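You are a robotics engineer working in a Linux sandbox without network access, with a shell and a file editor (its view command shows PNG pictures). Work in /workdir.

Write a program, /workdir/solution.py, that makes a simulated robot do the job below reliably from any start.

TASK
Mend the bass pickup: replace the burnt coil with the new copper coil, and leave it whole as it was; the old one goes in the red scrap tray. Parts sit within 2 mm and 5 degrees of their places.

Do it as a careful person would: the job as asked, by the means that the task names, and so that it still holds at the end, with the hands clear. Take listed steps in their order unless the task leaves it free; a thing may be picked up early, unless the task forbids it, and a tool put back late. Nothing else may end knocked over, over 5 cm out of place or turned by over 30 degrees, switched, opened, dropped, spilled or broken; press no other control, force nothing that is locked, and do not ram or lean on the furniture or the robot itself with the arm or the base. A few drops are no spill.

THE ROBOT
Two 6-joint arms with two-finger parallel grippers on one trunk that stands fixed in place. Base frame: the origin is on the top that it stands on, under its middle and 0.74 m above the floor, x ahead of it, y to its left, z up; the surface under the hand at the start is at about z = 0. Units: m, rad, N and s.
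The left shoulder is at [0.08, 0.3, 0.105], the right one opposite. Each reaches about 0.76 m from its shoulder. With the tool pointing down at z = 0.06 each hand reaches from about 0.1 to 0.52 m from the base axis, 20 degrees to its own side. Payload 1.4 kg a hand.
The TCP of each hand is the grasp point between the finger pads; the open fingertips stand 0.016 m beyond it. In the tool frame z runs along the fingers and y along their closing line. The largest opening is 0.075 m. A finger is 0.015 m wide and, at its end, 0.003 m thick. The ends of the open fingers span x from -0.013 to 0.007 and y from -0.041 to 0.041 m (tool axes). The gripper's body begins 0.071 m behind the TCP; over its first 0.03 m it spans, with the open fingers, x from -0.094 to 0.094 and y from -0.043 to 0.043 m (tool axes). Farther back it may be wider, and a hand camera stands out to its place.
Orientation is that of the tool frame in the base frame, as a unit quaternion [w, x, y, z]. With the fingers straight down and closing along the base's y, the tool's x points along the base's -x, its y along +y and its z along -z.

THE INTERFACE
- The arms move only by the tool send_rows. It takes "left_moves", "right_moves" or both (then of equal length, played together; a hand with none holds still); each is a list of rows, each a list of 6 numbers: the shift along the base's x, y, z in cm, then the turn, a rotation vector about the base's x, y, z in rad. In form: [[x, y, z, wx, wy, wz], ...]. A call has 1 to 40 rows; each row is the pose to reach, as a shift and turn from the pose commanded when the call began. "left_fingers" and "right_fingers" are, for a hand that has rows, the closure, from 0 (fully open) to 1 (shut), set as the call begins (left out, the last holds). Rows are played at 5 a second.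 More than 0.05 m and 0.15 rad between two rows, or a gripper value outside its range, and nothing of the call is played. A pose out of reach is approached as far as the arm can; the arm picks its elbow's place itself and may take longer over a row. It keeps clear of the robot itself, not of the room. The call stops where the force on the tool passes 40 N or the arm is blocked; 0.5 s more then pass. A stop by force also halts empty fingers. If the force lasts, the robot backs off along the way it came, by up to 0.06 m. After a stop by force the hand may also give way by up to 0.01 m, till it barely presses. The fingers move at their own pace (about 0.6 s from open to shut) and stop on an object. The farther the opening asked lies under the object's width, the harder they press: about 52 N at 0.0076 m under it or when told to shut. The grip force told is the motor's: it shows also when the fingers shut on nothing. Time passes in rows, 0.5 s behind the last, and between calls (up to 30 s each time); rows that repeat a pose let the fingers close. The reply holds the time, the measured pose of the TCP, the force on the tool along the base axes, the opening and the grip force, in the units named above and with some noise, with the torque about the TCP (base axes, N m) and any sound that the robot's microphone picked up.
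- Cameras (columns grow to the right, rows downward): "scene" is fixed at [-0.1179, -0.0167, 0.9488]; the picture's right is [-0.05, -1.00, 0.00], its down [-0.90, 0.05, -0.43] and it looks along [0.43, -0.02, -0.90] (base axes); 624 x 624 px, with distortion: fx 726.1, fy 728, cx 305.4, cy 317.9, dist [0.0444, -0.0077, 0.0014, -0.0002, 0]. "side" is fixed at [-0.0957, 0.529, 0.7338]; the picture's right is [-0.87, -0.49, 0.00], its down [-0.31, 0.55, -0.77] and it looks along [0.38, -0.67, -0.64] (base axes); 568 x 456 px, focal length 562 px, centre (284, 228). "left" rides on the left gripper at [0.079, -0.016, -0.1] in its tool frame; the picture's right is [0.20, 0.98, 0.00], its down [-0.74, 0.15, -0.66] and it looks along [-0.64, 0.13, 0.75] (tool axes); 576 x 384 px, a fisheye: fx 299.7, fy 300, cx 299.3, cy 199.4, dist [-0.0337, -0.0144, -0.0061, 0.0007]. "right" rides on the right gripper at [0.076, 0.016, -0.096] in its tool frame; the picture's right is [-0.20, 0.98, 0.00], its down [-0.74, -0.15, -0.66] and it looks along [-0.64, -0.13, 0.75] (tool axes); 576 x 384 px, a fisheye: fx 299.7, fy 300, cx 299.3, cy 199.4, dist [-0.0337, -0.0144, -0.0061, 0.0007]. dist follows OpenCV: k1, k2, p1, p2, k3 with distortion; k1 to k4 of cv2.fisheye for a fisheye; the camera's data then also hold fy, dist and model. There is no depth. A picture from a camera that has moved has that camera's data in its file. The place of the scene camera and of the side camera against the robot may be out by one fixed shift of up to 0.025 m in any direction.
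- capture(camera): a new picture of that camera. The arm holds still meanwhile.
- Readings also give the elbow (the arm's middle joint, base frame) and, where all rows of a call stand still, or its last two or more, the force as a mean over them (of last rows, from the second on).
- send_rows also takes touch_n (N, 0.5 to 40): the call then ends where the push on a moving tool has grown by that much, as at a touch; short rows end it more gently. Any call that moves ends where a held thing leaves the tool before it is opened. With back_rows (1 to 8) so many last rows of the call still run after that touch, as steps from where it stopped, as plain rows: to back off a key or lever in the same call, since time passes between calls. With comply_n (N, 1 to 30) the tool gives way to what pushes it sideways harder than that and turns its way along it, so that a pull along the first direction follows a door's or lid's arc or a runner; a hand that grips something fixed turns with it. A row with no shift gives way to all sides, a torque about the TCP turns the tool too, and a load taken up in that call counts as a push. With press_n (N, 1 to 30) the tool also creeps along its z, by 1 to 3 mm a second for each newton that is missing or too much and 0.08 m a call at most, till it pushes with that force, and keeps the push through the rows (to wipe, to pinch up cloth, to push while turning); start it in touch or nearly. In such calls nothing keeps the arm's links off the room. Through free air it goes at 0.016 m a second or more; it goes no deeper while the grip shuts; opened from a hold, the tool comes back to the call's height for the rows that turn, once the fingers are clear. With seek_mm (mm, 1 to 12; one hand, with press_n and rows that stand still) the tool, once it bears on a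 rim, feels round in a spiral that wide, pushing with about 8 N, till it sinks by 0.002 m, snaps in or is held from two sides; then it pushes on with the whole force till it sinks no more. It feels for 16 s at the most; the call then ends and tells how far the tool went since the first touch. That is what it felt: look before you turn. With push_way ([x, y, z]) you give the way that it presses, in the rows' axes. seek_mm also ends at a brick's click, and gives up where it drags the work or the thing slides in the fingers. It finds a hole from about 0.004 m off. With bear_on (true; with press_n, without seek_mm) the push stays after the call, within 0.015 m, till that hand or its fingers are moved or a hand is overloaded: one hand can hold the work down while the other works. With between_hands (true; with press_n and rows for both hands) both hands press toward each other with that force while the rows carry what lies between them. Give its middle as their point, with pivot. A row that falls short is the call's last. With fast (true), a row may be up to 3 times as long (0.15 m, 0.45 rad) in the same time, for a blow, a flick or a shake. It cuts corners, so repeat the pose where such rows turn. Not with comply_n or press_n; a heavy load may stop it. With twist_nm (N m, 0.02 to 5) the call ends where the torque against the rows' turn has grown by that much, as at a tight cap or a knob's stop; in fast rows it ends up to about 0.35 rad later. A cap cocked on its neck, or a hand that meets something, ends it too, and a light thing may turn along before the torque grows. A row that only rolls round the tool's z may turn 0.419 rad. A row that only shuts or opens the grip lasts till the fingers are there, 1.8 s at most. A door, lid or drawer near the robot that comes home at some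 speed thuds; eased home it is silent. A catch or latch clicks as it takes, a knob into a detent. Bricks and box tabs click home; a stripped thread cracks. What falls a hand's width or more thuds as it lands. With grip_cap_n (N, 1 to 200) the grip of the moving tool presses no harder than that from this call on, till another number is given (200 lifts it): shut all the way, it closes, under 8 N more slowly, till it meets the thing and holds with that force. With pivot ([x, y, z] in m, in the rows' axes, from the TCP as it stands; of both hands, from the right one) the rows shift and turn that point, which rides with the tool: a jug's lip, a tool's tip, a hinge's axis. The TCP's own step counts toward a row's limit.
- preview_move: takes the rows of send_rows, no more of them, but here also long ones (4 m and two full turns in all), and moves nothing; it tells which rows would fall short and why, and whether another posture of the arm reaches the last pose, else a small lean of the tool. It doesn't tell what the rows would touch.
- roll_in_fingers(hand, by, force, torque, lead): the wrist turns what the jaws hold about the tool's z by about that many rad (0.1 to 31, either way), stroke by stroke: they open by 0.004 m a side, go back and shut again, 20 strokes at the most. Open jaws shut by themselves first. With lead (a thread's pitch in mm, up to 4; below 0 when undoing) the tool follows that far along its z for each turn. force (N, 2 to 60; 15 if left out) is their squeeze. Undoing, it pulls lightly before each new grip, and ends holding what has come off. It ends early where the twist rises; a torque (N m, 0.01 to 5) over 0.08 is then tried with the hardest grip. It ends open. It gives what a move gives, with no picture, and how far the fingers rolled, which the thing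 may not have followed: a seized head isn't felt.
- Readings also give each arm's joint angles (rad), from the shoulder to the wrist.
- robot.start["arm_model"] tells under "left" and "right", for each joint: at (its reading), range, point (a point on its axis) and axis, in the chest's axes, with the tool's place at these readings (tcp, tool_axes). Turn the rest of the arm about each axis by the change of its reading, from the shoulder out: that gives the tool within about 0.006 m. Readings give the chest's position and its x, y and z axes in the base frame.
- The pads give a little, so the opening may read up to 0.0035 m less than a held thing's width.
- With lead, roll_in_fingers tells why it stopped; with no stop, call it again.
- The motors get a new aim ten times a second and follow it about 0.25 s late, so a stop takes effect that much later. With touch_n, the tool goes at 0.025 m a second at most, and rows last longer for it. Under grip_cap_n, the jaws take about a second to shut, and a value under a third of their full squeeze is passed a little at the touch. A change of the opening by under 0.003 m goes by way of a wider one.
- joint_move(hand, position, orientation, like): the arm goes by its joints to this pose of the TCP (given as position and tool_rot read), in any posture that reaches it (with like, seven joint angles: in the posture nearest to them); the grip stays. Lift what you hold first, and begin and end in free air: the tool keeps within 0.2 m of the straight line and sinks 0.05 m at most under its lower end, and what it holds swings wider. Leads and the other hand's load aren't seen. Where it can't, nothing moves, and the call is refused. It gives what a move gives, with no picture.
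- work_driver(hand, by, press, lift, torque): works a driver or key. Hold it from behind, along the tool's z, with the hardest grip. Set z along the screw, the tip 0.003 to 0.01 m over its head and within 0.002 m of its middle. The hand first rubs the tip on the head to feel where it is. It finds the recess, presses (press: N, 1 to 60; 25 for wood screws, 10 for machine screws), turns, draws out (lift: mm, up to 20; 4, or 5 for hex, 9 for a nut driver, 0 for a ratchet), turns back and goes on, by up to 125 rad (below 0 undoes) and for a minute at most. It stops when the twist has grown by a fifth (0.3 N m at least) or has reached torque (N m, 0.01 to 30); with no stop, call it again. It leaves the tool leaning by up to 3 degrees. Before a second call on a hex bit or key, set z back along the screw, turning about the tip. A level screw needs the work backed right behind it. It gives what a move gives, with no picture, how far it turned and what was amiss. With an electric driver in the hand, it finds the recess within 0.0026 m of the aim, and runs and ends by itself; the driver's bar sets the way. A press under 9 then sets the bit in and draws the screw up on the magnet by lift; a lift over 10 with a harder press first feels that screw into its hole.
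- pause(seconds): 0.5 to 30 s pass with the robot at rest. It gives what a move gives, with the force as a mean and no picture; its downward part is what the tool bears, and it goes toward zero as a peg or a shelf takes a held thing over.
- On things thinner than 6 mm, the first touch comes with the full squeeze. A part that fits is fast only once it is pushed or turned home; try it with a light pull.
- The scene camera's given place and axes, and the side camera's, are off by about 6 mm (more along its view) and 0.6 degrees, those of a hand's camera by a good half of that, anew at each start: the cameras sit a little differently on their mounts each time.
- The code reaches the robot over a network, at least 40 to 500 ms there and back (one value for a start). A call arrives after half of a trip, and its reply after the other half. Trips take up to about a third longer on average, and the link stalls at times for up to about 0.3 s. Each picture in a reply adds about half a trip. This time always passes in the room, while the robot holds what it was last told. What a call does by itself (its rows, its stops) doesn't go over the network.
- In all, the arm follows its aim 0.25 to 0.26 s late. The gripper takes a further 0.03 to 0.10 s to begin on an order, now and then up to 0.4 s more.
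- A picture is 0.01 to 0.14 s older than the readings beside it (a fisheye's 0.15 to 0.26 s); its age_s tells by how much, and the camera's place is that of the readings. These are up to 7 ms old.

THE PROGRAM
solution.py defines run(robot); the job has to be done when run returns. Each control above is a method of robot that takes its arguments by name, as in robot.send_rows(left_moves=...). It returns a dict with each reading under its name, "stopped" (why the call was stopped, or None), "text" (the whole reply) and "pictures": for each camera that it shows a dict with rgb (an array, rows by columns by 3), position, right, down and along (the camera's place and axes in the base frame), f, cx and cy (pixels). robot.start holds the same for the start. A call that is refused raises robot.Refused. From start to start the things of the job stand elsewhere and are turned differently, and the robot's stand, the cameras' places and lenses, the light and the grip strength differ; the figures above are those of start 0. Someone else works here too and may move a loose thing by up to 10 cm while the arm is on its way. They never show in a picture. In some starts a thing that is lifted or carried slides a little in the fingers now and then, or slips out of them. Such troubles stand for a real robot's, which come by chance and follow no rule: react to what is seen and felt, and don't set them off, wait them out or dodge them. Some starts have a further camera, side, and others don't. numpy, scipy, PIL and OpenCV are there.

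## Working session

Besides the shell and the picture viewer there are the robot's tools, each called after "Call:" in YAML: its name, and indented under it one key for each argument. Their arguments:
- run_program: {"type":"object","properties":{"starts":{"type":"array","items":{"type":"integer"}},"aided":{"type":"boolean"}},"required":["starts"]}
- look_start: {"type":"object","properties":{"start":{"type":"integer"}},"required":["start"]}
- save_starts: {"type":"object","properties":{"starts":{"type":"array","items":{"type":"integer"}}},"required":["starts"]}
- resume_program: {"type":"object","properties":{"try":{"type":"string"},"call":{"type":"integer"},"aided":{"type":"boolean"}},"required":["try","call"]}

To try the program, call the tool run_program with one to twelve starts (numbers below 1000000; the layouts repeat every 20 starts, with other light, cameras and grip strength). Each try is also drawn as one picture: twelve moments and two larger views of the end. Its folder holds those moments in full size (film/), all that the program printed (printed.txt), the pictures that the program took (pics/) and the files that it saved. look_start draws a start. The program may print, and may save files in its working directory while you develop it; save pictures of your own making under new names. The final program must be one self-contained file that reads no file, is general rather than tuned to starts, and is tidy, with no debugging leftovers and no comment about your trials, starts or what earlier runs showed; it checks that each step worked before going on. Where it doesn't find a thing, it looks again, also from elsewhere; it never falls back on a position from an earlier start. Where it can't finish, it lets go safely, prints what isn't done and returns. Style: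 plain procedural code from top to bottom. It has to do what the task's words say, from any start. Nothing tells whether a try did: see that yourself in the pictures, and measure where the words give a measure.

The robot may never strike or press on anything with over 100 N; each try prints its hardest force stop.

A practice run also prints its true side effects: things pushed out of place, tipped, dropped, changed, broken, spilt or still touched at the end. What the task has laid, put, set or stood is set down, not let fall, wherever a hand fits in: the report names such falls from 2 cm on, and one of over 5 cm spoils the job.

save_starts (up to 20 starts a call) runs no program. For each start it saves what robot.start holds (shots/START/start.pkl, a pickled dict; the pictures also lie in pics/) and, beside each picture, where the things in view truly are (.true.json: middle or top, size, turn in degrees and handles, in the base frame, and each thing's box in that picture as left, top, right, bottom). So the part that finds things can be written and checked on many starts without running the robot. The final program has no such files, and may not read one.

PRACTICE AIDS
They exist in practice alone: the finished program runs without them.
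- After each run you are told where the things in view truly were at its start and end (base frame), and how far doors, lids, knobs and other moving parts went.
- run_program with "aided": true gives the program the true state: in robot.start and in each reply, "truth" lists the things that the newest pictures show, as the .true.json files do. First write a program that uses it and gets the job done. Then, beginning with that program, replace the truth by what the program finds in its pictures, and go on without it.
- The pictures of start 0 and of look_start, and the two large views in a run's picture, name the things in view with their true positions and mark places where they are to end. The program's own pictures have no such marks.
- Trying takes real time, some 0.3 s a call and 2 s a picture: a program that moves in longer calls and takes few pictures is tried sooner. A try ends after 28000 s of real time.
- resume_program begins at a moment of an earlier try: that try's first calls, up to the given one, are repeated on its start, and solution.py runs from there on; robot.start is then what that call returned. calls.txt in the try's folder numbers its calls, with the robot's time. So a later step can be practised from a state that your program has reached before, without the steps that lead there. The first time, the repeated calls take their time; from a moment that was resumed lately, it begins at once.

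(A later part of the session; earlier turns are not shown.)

View /tmp/a.png

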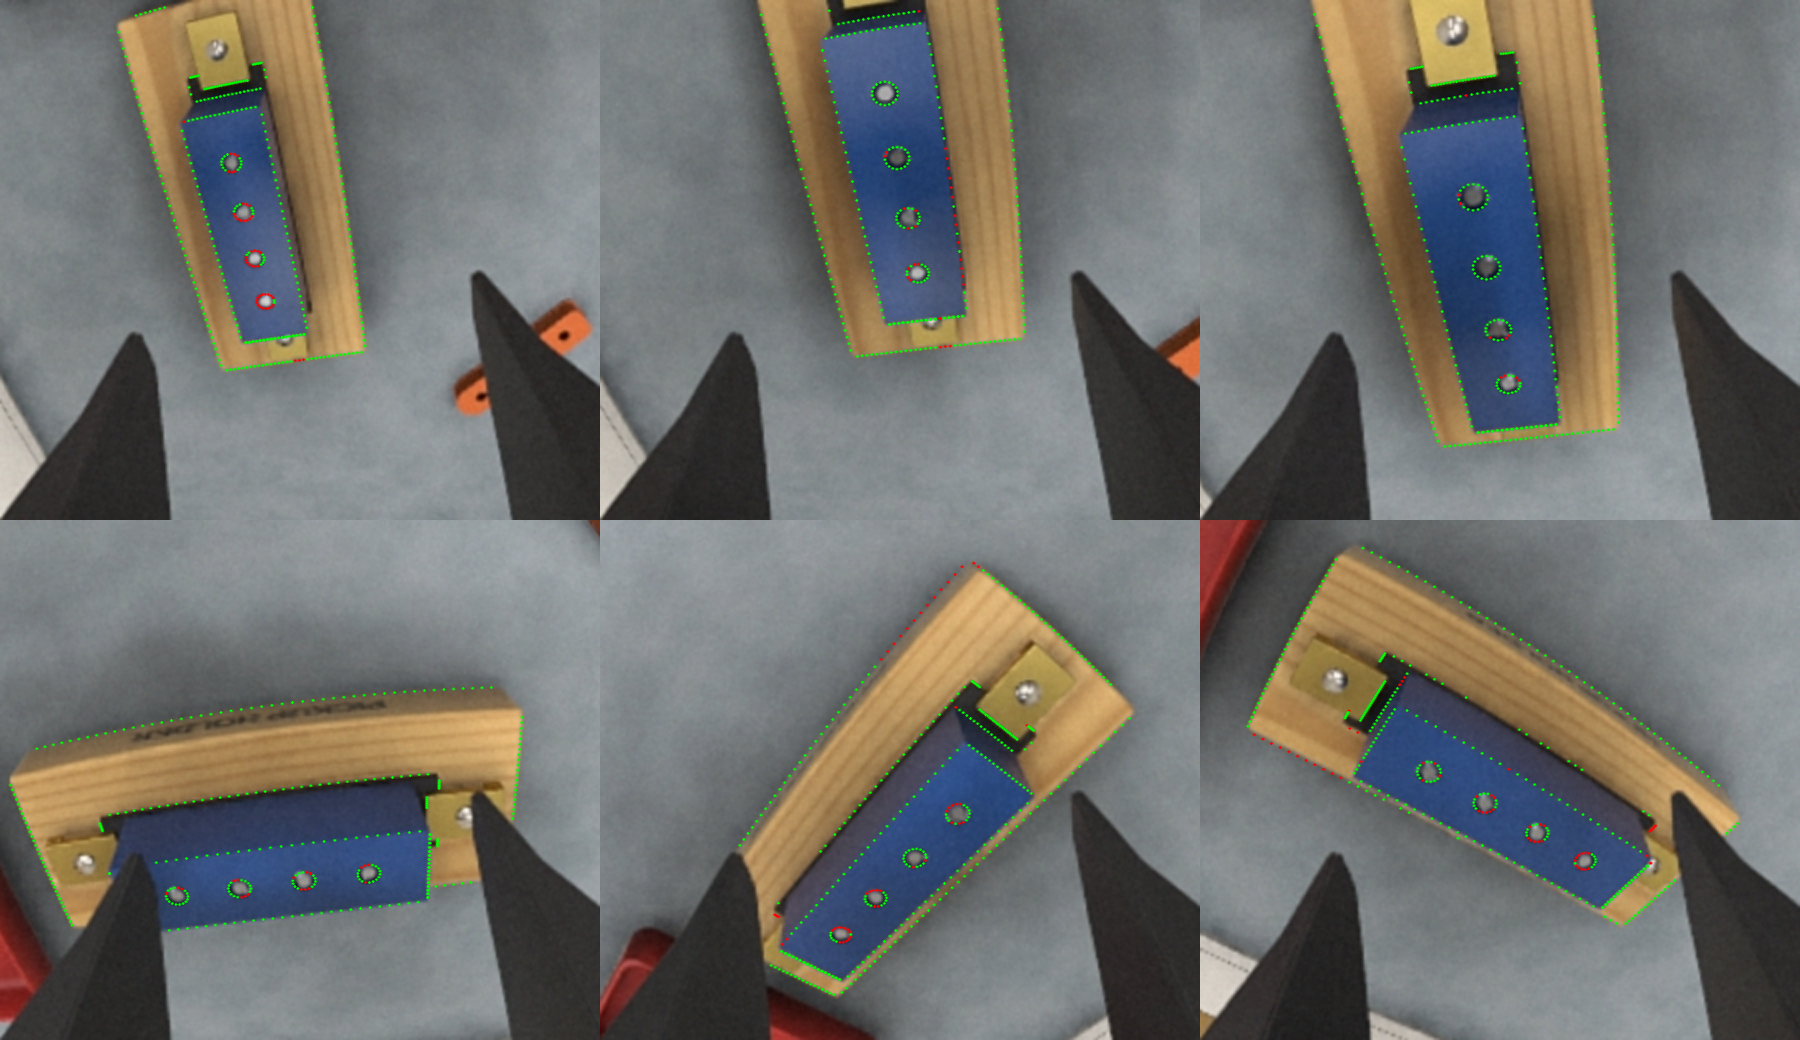

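```bash
cd /workdir && ls && wc -l src/* dev/*.py && cat src/a_head.py src/b_shapes.py
```

```text
dev
pics
runs
shots
solution.py
src
start0
   66 src/a_head.py
  126 src/b_shapes.py
  242 src/c_vision.py
  123 dev/ba.py
   50 dev/base0.py
   49 dev/base1.py
   17 dev/e1.py
   33 dev/e2.py
   37 dev/e3.py
   14 dev/e4.py
   11 dev/e5.py
   63 dev/fing.py
   51 dev/fing2.py
   23 dev/kin0.py
   20 dev/lib.py
   14 dev/mont.py
   11 dev/plot.py
   18 dev/u.py
  968 total
"""Mend the bass pickup.

The right hand lifts the cover, the white coil and the steel screen off the pole pins and
parks them, lays the burnt coil in the scrap tray, and stacks the copper coil, the screen,
the white coil and the cover back on the pins. Things are located by fitting their outlines
to the pictures, and every grasp and fit is steered and checked with the hand camera.

Lengths are in mm, angles in rad, poses are 4 x 4 matrices. A part's frame has its origin
under its middle, x along the row of holes (to a coil's round end) and z up.
"""
from types import SimpleNamespace

import cv2
import numpy as np
from scipy.ndimage import map_coordinates
from scipy.optimize import least_squares
from scipy.spatial.transform import Rotation

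DEG = np.pi / 180
inv = np.linalg.inv
norm = np.linalg.norm


# ---------------------------------------------------------------- poses

def frame(shift=(0, 0, 0), turn=(0, 0, 0)):
    T = np.eye(4)
    T[:3, :3] = cv2.Rodrigues(np.array(turn, float))[0]
    T[:3, 3] = shift
    return T


def level(x, y, z, heading):
    return frame((x, y, z), (0, 0, heading))


def turn_of(T):
    return Rotation.from_matrix(T[:3, :3]).as_rotvec()


def heading_of(T):
    return np.arctan2(T[1, 0], T[0, 0])


def tilt_of(T):
    return np.arccos(np.clip(T[2, 2], -1, 1))


def offset_of(A, B):
    """Shift and turn that lead from A to B, in the axes of A."""
    D = inv(A) @ B
    return np.r_[D[:3, 3], turn_of(D)]


def apply(T, points):
    return np.asarray(points, float) @ T[:3, :3].T + T[:3, 3]


def wrap(angle):
    return (angle + np.pi) % (2 * np.pi) - np.pi


OVER = frame(turn=(np.pi, 0, 0))        # a level frame -> the tool pointing down, and back
END_FOR_END = frame(turn=(0, 0, np.pi))


# ---------------------------------------------------------------- shapes
# An outline is a table of points on level edges, with the columns: place (3), outward
# direction (3), height of the wall under the edge, whether the wall's foot counts where the
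# wall is seen (a silhouette), and the step in colour from outside to inside (3, 0 if unknown).

HOLES = np.array([-28.5, -9.5, 9.5, 28.5])
SEAT = 25.0                             # top of the base plate
PIN_TOP = 52.0
BLOCK = (84.05, 34.42, 21.4)            # half length, half width, height


def edge_rows(places, outward, wall, silhouette, step):
    outward = np.broadcast_to(outward, places.shape)
    return np.hstack([places, outward, np.tile([wall, silhouette, *step], (len(places), 1))])


def straight(a, b, z, outward, spacing, wall=0, silhouette=0, step=(0, 0, 0)):
    n = max(2, int(norm(np.subtract(b, a)) / spacing))
    places = np.linspace([*a, z], [*b, z], n + 2)[1:-1]
    return edge_rows(places, [*outward, 0], wall, silhouette, step)


def curve(x, y, z, radius, first, last, n, wall=0):
    angles = np.linspace(first, last, 2 * n + 1)[1::2] * DEG
    outward = np.column_stack([np.cos(angles), np.sin(angles), 0 * angles])
    return edge_rows([x, y, z] + radius * outward, outward, wall, 0, (0, 0, 0))


def long_sides(x0, x1, half, z, spacing, **kind):
    return [straight((x0, s * half), (x1, s * half), z, (0, s), spacing, **kind) for s in (1, -1)]


def short_sides(x0, x1, half, z, spacing, **kind):
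    return [straight((x, -half), (x, half), z, (s, 0), spacing, **kind) for x, s in ((x0, -1), (x1, 1))]


def hole_rims(radius, z):
    return [curve(x, 0, z, radius, 0, 360, 18) for x in HOLES]


def box_points(x0, x1, half, z0, z1):
    return np.array([(x, y, z) for x in np.linspace(x0, x1, 7) for y in (-half, half) for z in (z0, z1)])


def coil_outline(half, height, corner, hole):
    a, b = corner - 43, half - corner
    return np.vstack(long_sides(a, 43 - half, half, height, 3, wall=height) + hole_rims(hole, height) + [
        curve(43 - half, 0, height, half, -90, 90, 22, height),
        straight((-43, -b), (-43, b), height, (-1, 0), 1.2, height),
        curve(a, b, height, corner, 90, 180, 6, height),
        curve(a, -b, height, corner, 180, 270, 6, height)])


def cover_outline():
    a, b, z = 46.4, 13.25, 27.3
    return np.vstack(long_sides(-a, a, b, z, 3, wall=z) + short_sides(-a, a, b, z, 1.5, wall=z)
                     + short_sides(-a, a, b, z, 1.5, wall=z, silhouette=1) + hole_rims(3.3, z))


def screen_outline():
    rows = short_sides(-43, 43, 10.5, 1, 1, wall=1, silhouette=1) + hole_rims(3.45, 1)
    rows += long_sides(-35, 35, 10.5, 7, 3, wall=7, silhouette=1)
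    for x0, x1 in ((-43, -35), (35, 43)):
        rows += long_sides(x0, x1, 10.5, 1, 1.5, wall=1, silhouette=1)
    return np.vstack(rows)


def holder_outline():
    a, b, z = BLOCK
    wood = dict(wall=z, silhouette=1, step=(0.9, 0.2, -0.4))
    plate = dict(wall=SEAT - z, silhouette=1, step=(-0.8, -0.55, -0.2))
    brass = dict(wall=2, silhouette=1, step=(0.7, 0.7, 0.1))
    rows = long_sides(-a, a, b, z, 3.5, **wood) + short_sides(-a, a, b, z, 2, **wood)
    rows += long_sides(-55.6, 55.6, 13.7, SEAT, 3, **plate) + short_sides(-55.6, 55.6, 13.7, SEAT, 0.6, **plate)
    for s in (1, -1):
        rows.append(straight((s * 51.3, -8.5), (s * 51.3, 8.5), 28.2, (-s, 0), 0.8, **brass))
    rows = np.vstack(rows)
    return rows[(np.abs(np.abs(rows[:, 0]) - 55.6) > 0.1) | (np.abs(rows[:, 1]) > 9.8)]


def tray_outline():
    return np.vstack(long_sides(-60, 60, 45, 26, 4, step=(0.6, -0.6, -0.55), wall=26, silhouette=1)
                     + short_sides(-70, 70, 35, 26, 3, step=(0.6, -0.6, -0.55), wall=26, silhouette=1))


def shape(name, outline, length, width, height, face, **more):
    """face is the height of the plane that shows best from above."""
    body = box_points(-length / 2, length / 2, width / 2, 0, height)
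    return SimpleNamespace(name=name, outline=outline, length=length, width=width, height=height,
                           face=face, body=body, **more)


# seat: height of the part's foot on the pins; bite: how far the fingertips reach below its top
HOLDER = shape("holder", holder_outline(), 2 * BLOCK[0], 2 * BLOCK[1], BLOCK[2], BLOCK[2])
TRAY = shape("scrap tray", tray_outline(), 140, 90, 26, 26)
BURNT = shape("burnt coil", coil_outline(10.7, 11, 6, 3.45), 86, 21, 11, 11, seat=SEAT, bite=7.5)
COPPER = shape("copper coil", coil_outline(10.7, 11, 6, 3.45), 86, 21, 11, 11, seat=SEAT, bite=8)
SCREEN = shape("steel screen", screen_outline(), 86, 21, 7, 1, seat=SEAT + 11, bite=4.7)
WHITE = shape("white coil", coil_outline(9.1, 13, 4, 3.45), 86, 18, 13, 13, seat=SEAT + 12, bite=5)
COVER = shape("cover", cover_outline(), 93, 26.4, 27.3, 27.3, seat=SEAT, bite=16)
PINS = [box_points(x - 3, x + 3, 3, SEAT, PIN_TOP) for x in HOLES]

# Corners of a finger as the hand camera sees it: tool x, y beyond half the opening, tool z.
FINGER = np.array([[7.13, 24.53, -53.13], [7.22, 7.5, -12.46], [6.87, 2.71, 15.66], [4.49, 0.36, 17.69],
                   [-8.8, -0.4, 9.92], [-53.09, 2.44, -39.92]])
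FINGERTIP = 16.0


def finger_points(side, gap, spacing=1.5):
    """Points along one finger's silhouette, each with the direction of its edge."""
    corners = (FINGER + [0, gap / 2, 0]) * [1, side, 1]
    places, ways = [], []
    for a, b in zip(corners, corners[1:]):
        n = max(3, int(norm(b - a) / spacing))
        places.append(a + np.linspace(0.14, 0.86, n)[:, None] * (b - a))
        ways.append(np.tile(side * (b - a) / norm(b - a), (n, 1)))
    return np.vstack(places), np.vstack(ways)


def finger_bodies(gap):
    base = [[7, 0, -60], [7, 28, -62], [-30, 0, -60]]
    lower = np.vstack([FINGER[1:5], [[7, 0, -12], [-25, 0, -12]]])
    upper = np.vstack([FINGER[[0, 1, 5]], base, [[7, 0, -12], [-25, 0, -12]]])
    return [(corners + [0, gap / 2, 0]) * [1, side, 1] for corners in (lower, upper) for side in (1, -1)]
```

```bash
cd /workdir && cat src/c_vision.py
```

```text
# ---------------------------------------------------------------- pictures

def given_place(picture):
    axes = np.column_stack([picture["right"], picture["down"], picture["along"]])
    return frame(np.array(picture["position"]) * 1000, Rotation.from_matrix(axes).as_rotvec())


def new_view(picture, place):
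    """A picture made ready for measuring; place is the camera's pose."""
    rgb = cv2.GaussianBlur(picture["rgb"].astype(np.float32), (3, 3), 0.45)
    height, width = rgb.shape[:2]
    view = SimpleNamespace(rgb=rgb, place=place, size=np.array([width, height]),
                           focal=np.array([picture["f"], picture.get("fy", picture["f"])]),
                           centre=np.array([picture["cx"], picture["cy"]]),
                           fisheye=picture.get("model") == "fisheye",
                           dist=np.r_[picture.get("dist", []), np.zeros(5)], hidden=[])
    rows = slice(0, height // 2) if view.fisheye else slice(height // 4, 3 * height // 4)
    pixels = rgb[rows, width // 6:5 * width // 6].reshape(-1, 3)[::5] + 4
    grey = pixels[(np.abs(np.log(pixels[:, 0] / pixels[:, 2])) < 0.35) & (pixels[:, 1] > 55)]
    view.table = np.median(grey if len(grey) > 50 else pixels, axis=0)
    return view


def project(view, points, pose=np.eye(4)):
    """Pixels of points given in the frame of pose."""
    P = apply(inv(view.place) @ pose, points)
    k = view.dist
    if view.fisheye:
        r = np.hypot(P[..., :1], P[..., 1:2]) + 1e-9
        t = np.minimum(np.arctan2(r, P[..., 2:]), 1.45)
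        flat = P[..., :2] / r * t * (1 + k[0] * t**2 + k[1] * t**4 + k[2] * t**6 + k[3] * t**8)
    else:
        flat = np.clip(P[..., :2] / np.maximum(P[..., 2:], 1), -1.5, 1.5)
        x, y = flat[..., :1], flat[..., 1:]
        r2 = x * x + y * y
        flat = flat * (1 + k[0] * r2 + k[1] * r2**2 + k[4] * r2**3) + np.concatenate(
            [2 * k[2] * x * y + k[3] * (r2 + 2 * x * x), k[2] * (r2 + 2 * y * y) + 2 * k[3] * x * y], -1)
    return flat * view.focal + view.centre


def clear_at(view, pixels, bodies=()):
    """Which pixels lie in the picture and behind none of the convex bodies."""
    mask = np.zeros(view.size[::-1], np.uint8)
    for body in view.hidden + list(bodies):
        hull = cv2.convexHull(project(view, body).astype(np.float32)).round().astype(np.int32)
        cv2.fillConvexPoly(mask, hull, 1)
        cv2.polylines(mask, [hull], True, 1, 4)
    cell = np.clip(pixels.round().astype(int), 0, view.size - 1)
    inside = ((pixels > 3) & (pixels < view.size - 4)).all(-1)
    if view.fisheye:
        inside &= norm(pixels - view.centre, axis=-1) < 0.9 * view.focal[0]
    return inside & (mask[cell[..., 1], cell[..., 0]] == 0)


def colours_at(view, pixels):
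    pixels = pixels.astype(np.float32)
    return cv2.remap(view.rgb, pixels[..., 0], pixels[..., 1], cv2.INTER_LINEAR, borderMode=cv2.BORDER_REPLICATE)


def ramp(value, zero, one):
    return np.clip((value - zero) / (one - zero), 0, 1)


def likeness(view, colours, thing):
    """From 0 to 1, how much colours look like the thing (the bare table for None)."""
    relative = np.log((np.maximum(colours, 0) + 4) / view.table)
    light = relative[..., 1]
    red, blue = relative[..., 0] - light, relative[..., 2] - light
    if thing is HOLDER:
        return ramp(red - blue, 0.3, 0.5) * ramp(red, 0.55, 0.42) * ramp(light, -0.7, -0.4)
    if thing is TRAY:
        return ramp(red, 0.5, 0.75) * ramp(blue, -0.38, -0.25)
    if thing is COPPER:
        return ramp(red, 0.42, 0.56) * ramp(blue, -0.22, -0.36)
    if thing is COVER:
        return ramp(blue - red, 0.25, 0.5)
    if thing is BURNT:
        return ramp(light, -0.45, -0.75) * ramp(red - blue, 0.08, 0.25) * ramp(red, 0.8, 0.6)
    if thing is WHITE:
        return ramp(light + 3 * (red - blue), 0.15, 0.45) * ramp(red - blue, 0.45, 0.33) * ramp(light, -0.5, -0.2)
    if thing is SCREEN:
        return ramp(np.abs(red - blue), 0.4, 0.25) * ramp(light, -1.2, -0.9)
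    return ramp(np.hypot(red, blue), 0.16, 0.09) * ramp(np.abs(light + 0.08), 0.5, 0.33)


def seen_points(view, outline, pose):
    """Outline points as seen from the camera: the foot of a wall that faces it is its silhouette."""
    eye = (inv(pose) @ view.place)[:3, 3]
    points = outline[:, :3].copy()
    facing = ((eye - points) * outline[:, 3:6]).sum(1) > 0
    points[:, 2] -= outline[:, 6] * outline[:, 7] * facing
    return points, facing


def edge_offsets(view, pixels, normals, steps, reach):
    """Distance along each normal to the nearest strong edge, and that edge's strength."""
    along = np.arange(-reach - 1, reach + 1.1, 0.5)
    tangents = normals[:, ::-1] * [-1, 1]
    at = (pixels[:, None, None] + along[:, None, None] * normals[:, None, None]
          + np.array([-0.7, 0.7])[:, None] * tangents[:, None, None])
    profile = np.stack([map_coordinates(view.rgb[..., c], [at[..., 1], at[..., 0]], order=3, prefilter=False)
                        for c in range(3)], -1).mean(2)
    fall = (profile[:, :-2] - profile[:, 2:]) * 100 / view.table[1]
    strength = np.where(steps.any(1)[:, None], (fall * steps[:, None]).sum(2), norm(fall, axis=2))
    before, here, after = strength[:, :-2], strength[:, 1:-1], strength[:, 2:]
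    along = along[2:-2]
    merit = np.where((here >= before) & (here > after) & (here > 0), here, 0) ** 0.7 * np.exp(-(along / reach) ** 2)
    best = np.arange(len(pixels)), merit.argmax(1)
    bend = np.minimum(before[best] - 2 * here[best] + after[best], -1e-6)
    fine = np.clip(0.25 * (before[best] - after[best]) / bend, -0.25, 0.25)
    return along[best[1]] + fine, np.where(merit[best] > 0, here[best], 0)


def measure_edges(view, thing, pose, bodies, reach):
    """Visible outline points of a thing, the pixels of their edges, the normals and the weights."""
    outline = thing.outline
    points, facing = seen_points(view, outline, pose)
    pixels = project(view, points, pose)
    way = project(view, points + 0.1 * np.cross([0, 0, 1], outline[:, 3:6]), pose) - pixels
    normals = way[:, ::-1] * [-1, 1] / (norm(way, axis=1)[:, None] + 1e-12)
    outward = project(view, points + 0.1 * outline[:, 3:6], pose) - pixels
    normals *= np.sign((normals * outward).sum(1))[:, None]
    wall = ((project(view, points - outline[:, 6:7] * [0, 0, 1], pose) - pixels) * normals).sum(1)
    sliver = facing & (outline[:, 7] == 0) & (wall > 0.6) & (wall < 3)
    use = clear_at(view, pixels, bodies) & ~sliver
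    if use.sum() < 12:
        return None
    offsets, strength = edge_offsets(view, pixels[use], normals[use], outline[use, 8:], reach)
    return points[use], pixels[use] + offsets[:, None] * normals[use], normals[use], ramp(strength, 2, 12)


def fit_pose(view, thing, pose, expected, spread, bodies=(), reaches=(5, 3, 2, 1.5)):
    """Pose at which a thing's outline lies on the picture's edges, and the share of it that does.

    spread tells how far (6 shifts and turns) the pose may lie from the expected one.
    """
    nudges = np.diag([0.02] * 3 + [0.0004] * 3)
    for reach in reaches:
        found = measure_edges(view, thing, pose, bodies, reach)
        if found is None:
            return pose, 0.0
        points, pixels, normals, weights = found
        for _ in range(3):
            miss, *moved = [((project(view, points, pose @ frame(d[:3], d[3:])) - pixels) * normals).sum(1)
                            for d in [np.zeros(6), *nudges]]
            slope = (np.array(moved) - miss).T / nudges.diagonal()
            weight = weights / (1 + (miss / (0.3 * reach)) ** 2) ** 2 / (0.45 * reach) ** 2
            change = -np.linalg.solve(slope.T @ (slope * weight[:, None]) + np.diag(1 / spread**2),
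                                      slope.T @ (weight * miss) + offset_of(expected, pose) / spread**2)
            pose = pose @ frame(change[:3], change[3:])
    return pose, float(np.mean((np.abs(miss) < 0.7) & (weights > 0.1)))


def plan_view(view, centre, half, z, cell, bodies=()):
    """The picture laid flat on the level plane at height z: colours, and where they are valid."""
    steps = np.arange(-half, half + 1) * cell
    x, y = np.meshgrid(centre[0] + steps, centre[1] + steps)
    pixels = project(view, np.stack([x, y, np.full_like(x, z)], -1))
    return colours_at(view, pixels), clear_at(view, pixels, bodies)


def stencil(view, thing, pose, half, cell):
    """What a thing looks like in a plan view: edge directions, and its colour against its surroundings."""
    eye, z = view.place[:3, 3], pose[2, 3] + thing.face
    points = apply(pose, seen_points(view, thing.outline, pose)[0])
    flat = eye + (points - eye) * ((z - eye[2]) / (points[:, 2] - eye[2]))[:, None]
    cells = np.clip(((flat[:, :2] - pose[:2, 3]) / cell).round().astype(int) + half, 0, 2 * half)
    angles = 2 * (np.arctan2(thing.outline[:, 4], thing.outline[:, 3]) + heading_of(pose))
    marks = np.zeros((2 * half + 1, 2 * half + 1, 3), np.float32)
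    np.add.at(marks, (cells[:, 1], cells[:, 0]), np.column_stack([np.cos(angles), np.sin(angles), 0 * angles]))
    marks /= len(cells)
    steps = np.arange(-half, half + 1) * cell
    x, y = np.abs(np.tensordot(pose[:2, :2].T, np.meshgrid(steps, steps), 1))
    beyond = np.maximum(x - thing.length / 2, y - thing.width / 2)
    inner, outer = beyond < -1.5, (beyond > 1.5) & (beyond < 8)
    if thing is HOLDER:
        inner &= (x > 58) | (y > 15)
    marks[..., 2] = inner / inner.sum() - 0.5 * outer / outer.sum()
    return marks


def search(view, thing, centre, radius, headings, z=0.0, bodies=(), count=3):
    """The likeliest level poses of a thing with its foot at height z, the best first."""
    cell = 1.0 if view.fisheye and radius < 60 else 1.6
    half, free = int((np.hypot(thing.length, thing.width) / 2 + 12) / cell), int(radius / cell) + 1
    colours, valid = plan_view(view, centre, half + free, z + thing.face, cell, bodies)
    logs = cv2.GaussianBlur(np.log(colours + 25), (0, 0), 0.7)
    gx, gy = cv2.Sobel(logs, -1, 1, 0) / 8, cv2.Sobel(logs, -1, 0, 1) / 8
    cos2, sin2, power = (gx * gx - gy * gy).sum(2), (2 * gx * gy).sum(2), (gx * gx + gy * gy).sum(2)
    layers = np.dstack([cos2 / (power + 0.0015), sin2 / (power + 0.0015), likeness(view, colours, thing)])
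    layers = cv2.GaussianBlur((layers * valid[..., None]).astype(np.float32), (0, 0), 0.7)
    scores = np.array([cv2.matchTemplate(layers, stencil(view, thing, level(*centre[:2], z, heading), half, cell),
                                         cv2.TM_CCORR) for heading in headings])
    best, which = scores.max(0), scores.argmax(0)
    poses = []
    for _ in range(count):
        row, column = np.unravel_index(best.argmax(), best.shape)
        if best[row, column] > 0.2:
            poses.append(level(centre[0] + (column - free) * cell, centre[1] + (row - free) * cell,
                               z, headings[which[row, column]]))
        cv2.circle(best, (int(column), int(row)), int(max(4, radius / 8) / cell), -1, -1)
    return poses


def colour_share(view, thing, pose, bodies=()):
    """How much of the visible top of a thing has its colour."""
    y = 0.36 * thing.width if thing is HOLDER else 0.27 * thing.width
    points = [[(x, side * y, thing.face) for x in np.linspace(-0.4, 0.4, 17) * thing.length] for side in (1, -1)]
    pixels = project(view, points, pose)
    clear = clear_at(view, pixels, bodies)
    return float(likeness(view, colours_at(view, pixels), thing)[clear].mean()) if clear.sum() > 5 else 0.0


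def fit_mount(view, gap, given):
    """The hand camera's true pose on the tool, from the fingers' silhouettes, and the share that fits."""
    points, ways = map(np.vstack, zip(finger_points(1, gap), finger_points(-1, gap)))
    view.place = given
    pixels = project(view, points)
    way = project(view, points + 0.1 * ways) - pixels
    normals = way[:, ::-1] * [-1, 1] / norm(way, axis=1)[:, None]
    gy, gx = np.gradient(cv2.GaussianBlur(np.log(view.rgb.mean(2) + 10), (0, 0), 2))
    shifts = np.stack(np.meshgrid(*[np.arange(-15, 15.1, 1.2)] * 3), -1).reshape(-1, 3)
    u, v = np.clip(project(view, points[::2] - shifts[:, None]).round().astype(int), 0, view.size - 1).T
    rise = np.clip(gx[v, u] * normals[::2, :1] + gy[v, u] * normals[::2, 1:], -0.05, 0.08).mean(0)
    change = np.r_[shifts[rise.argmax()], 0, 0, 0]
    spread = np.array([5, 5, 5, 0.2 * DEG, 0.2 * DEG, 0.2 * DEG])

    def seen(change):
        view.place = frame(change[:3]) @ given @ frame(turn=change[3:])
        return project(view, points)

    for reach in (5, 3, 2):
        pixels = seen(change)
        offsets, strength = edge_offsets(view, pixels, normals, np.full(points.shape, -0.58), reach)
        pixels += offsets[:, None] * normals
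        weights = ramp(strength, 2, 12)
        change = least_squares(lambda c: np.r_[((seen(c) - pixels) * normals).sum(1) * weights / 0.4, c / spread],
                               change, loss="soft_l1", x_scale=spread).x
    miss = ((seen(change) - pixels) * normals).sum(1)
    return view.place, float(np.mean((np.abs(miss) < 0.7) & (weights > 0.1)))
```

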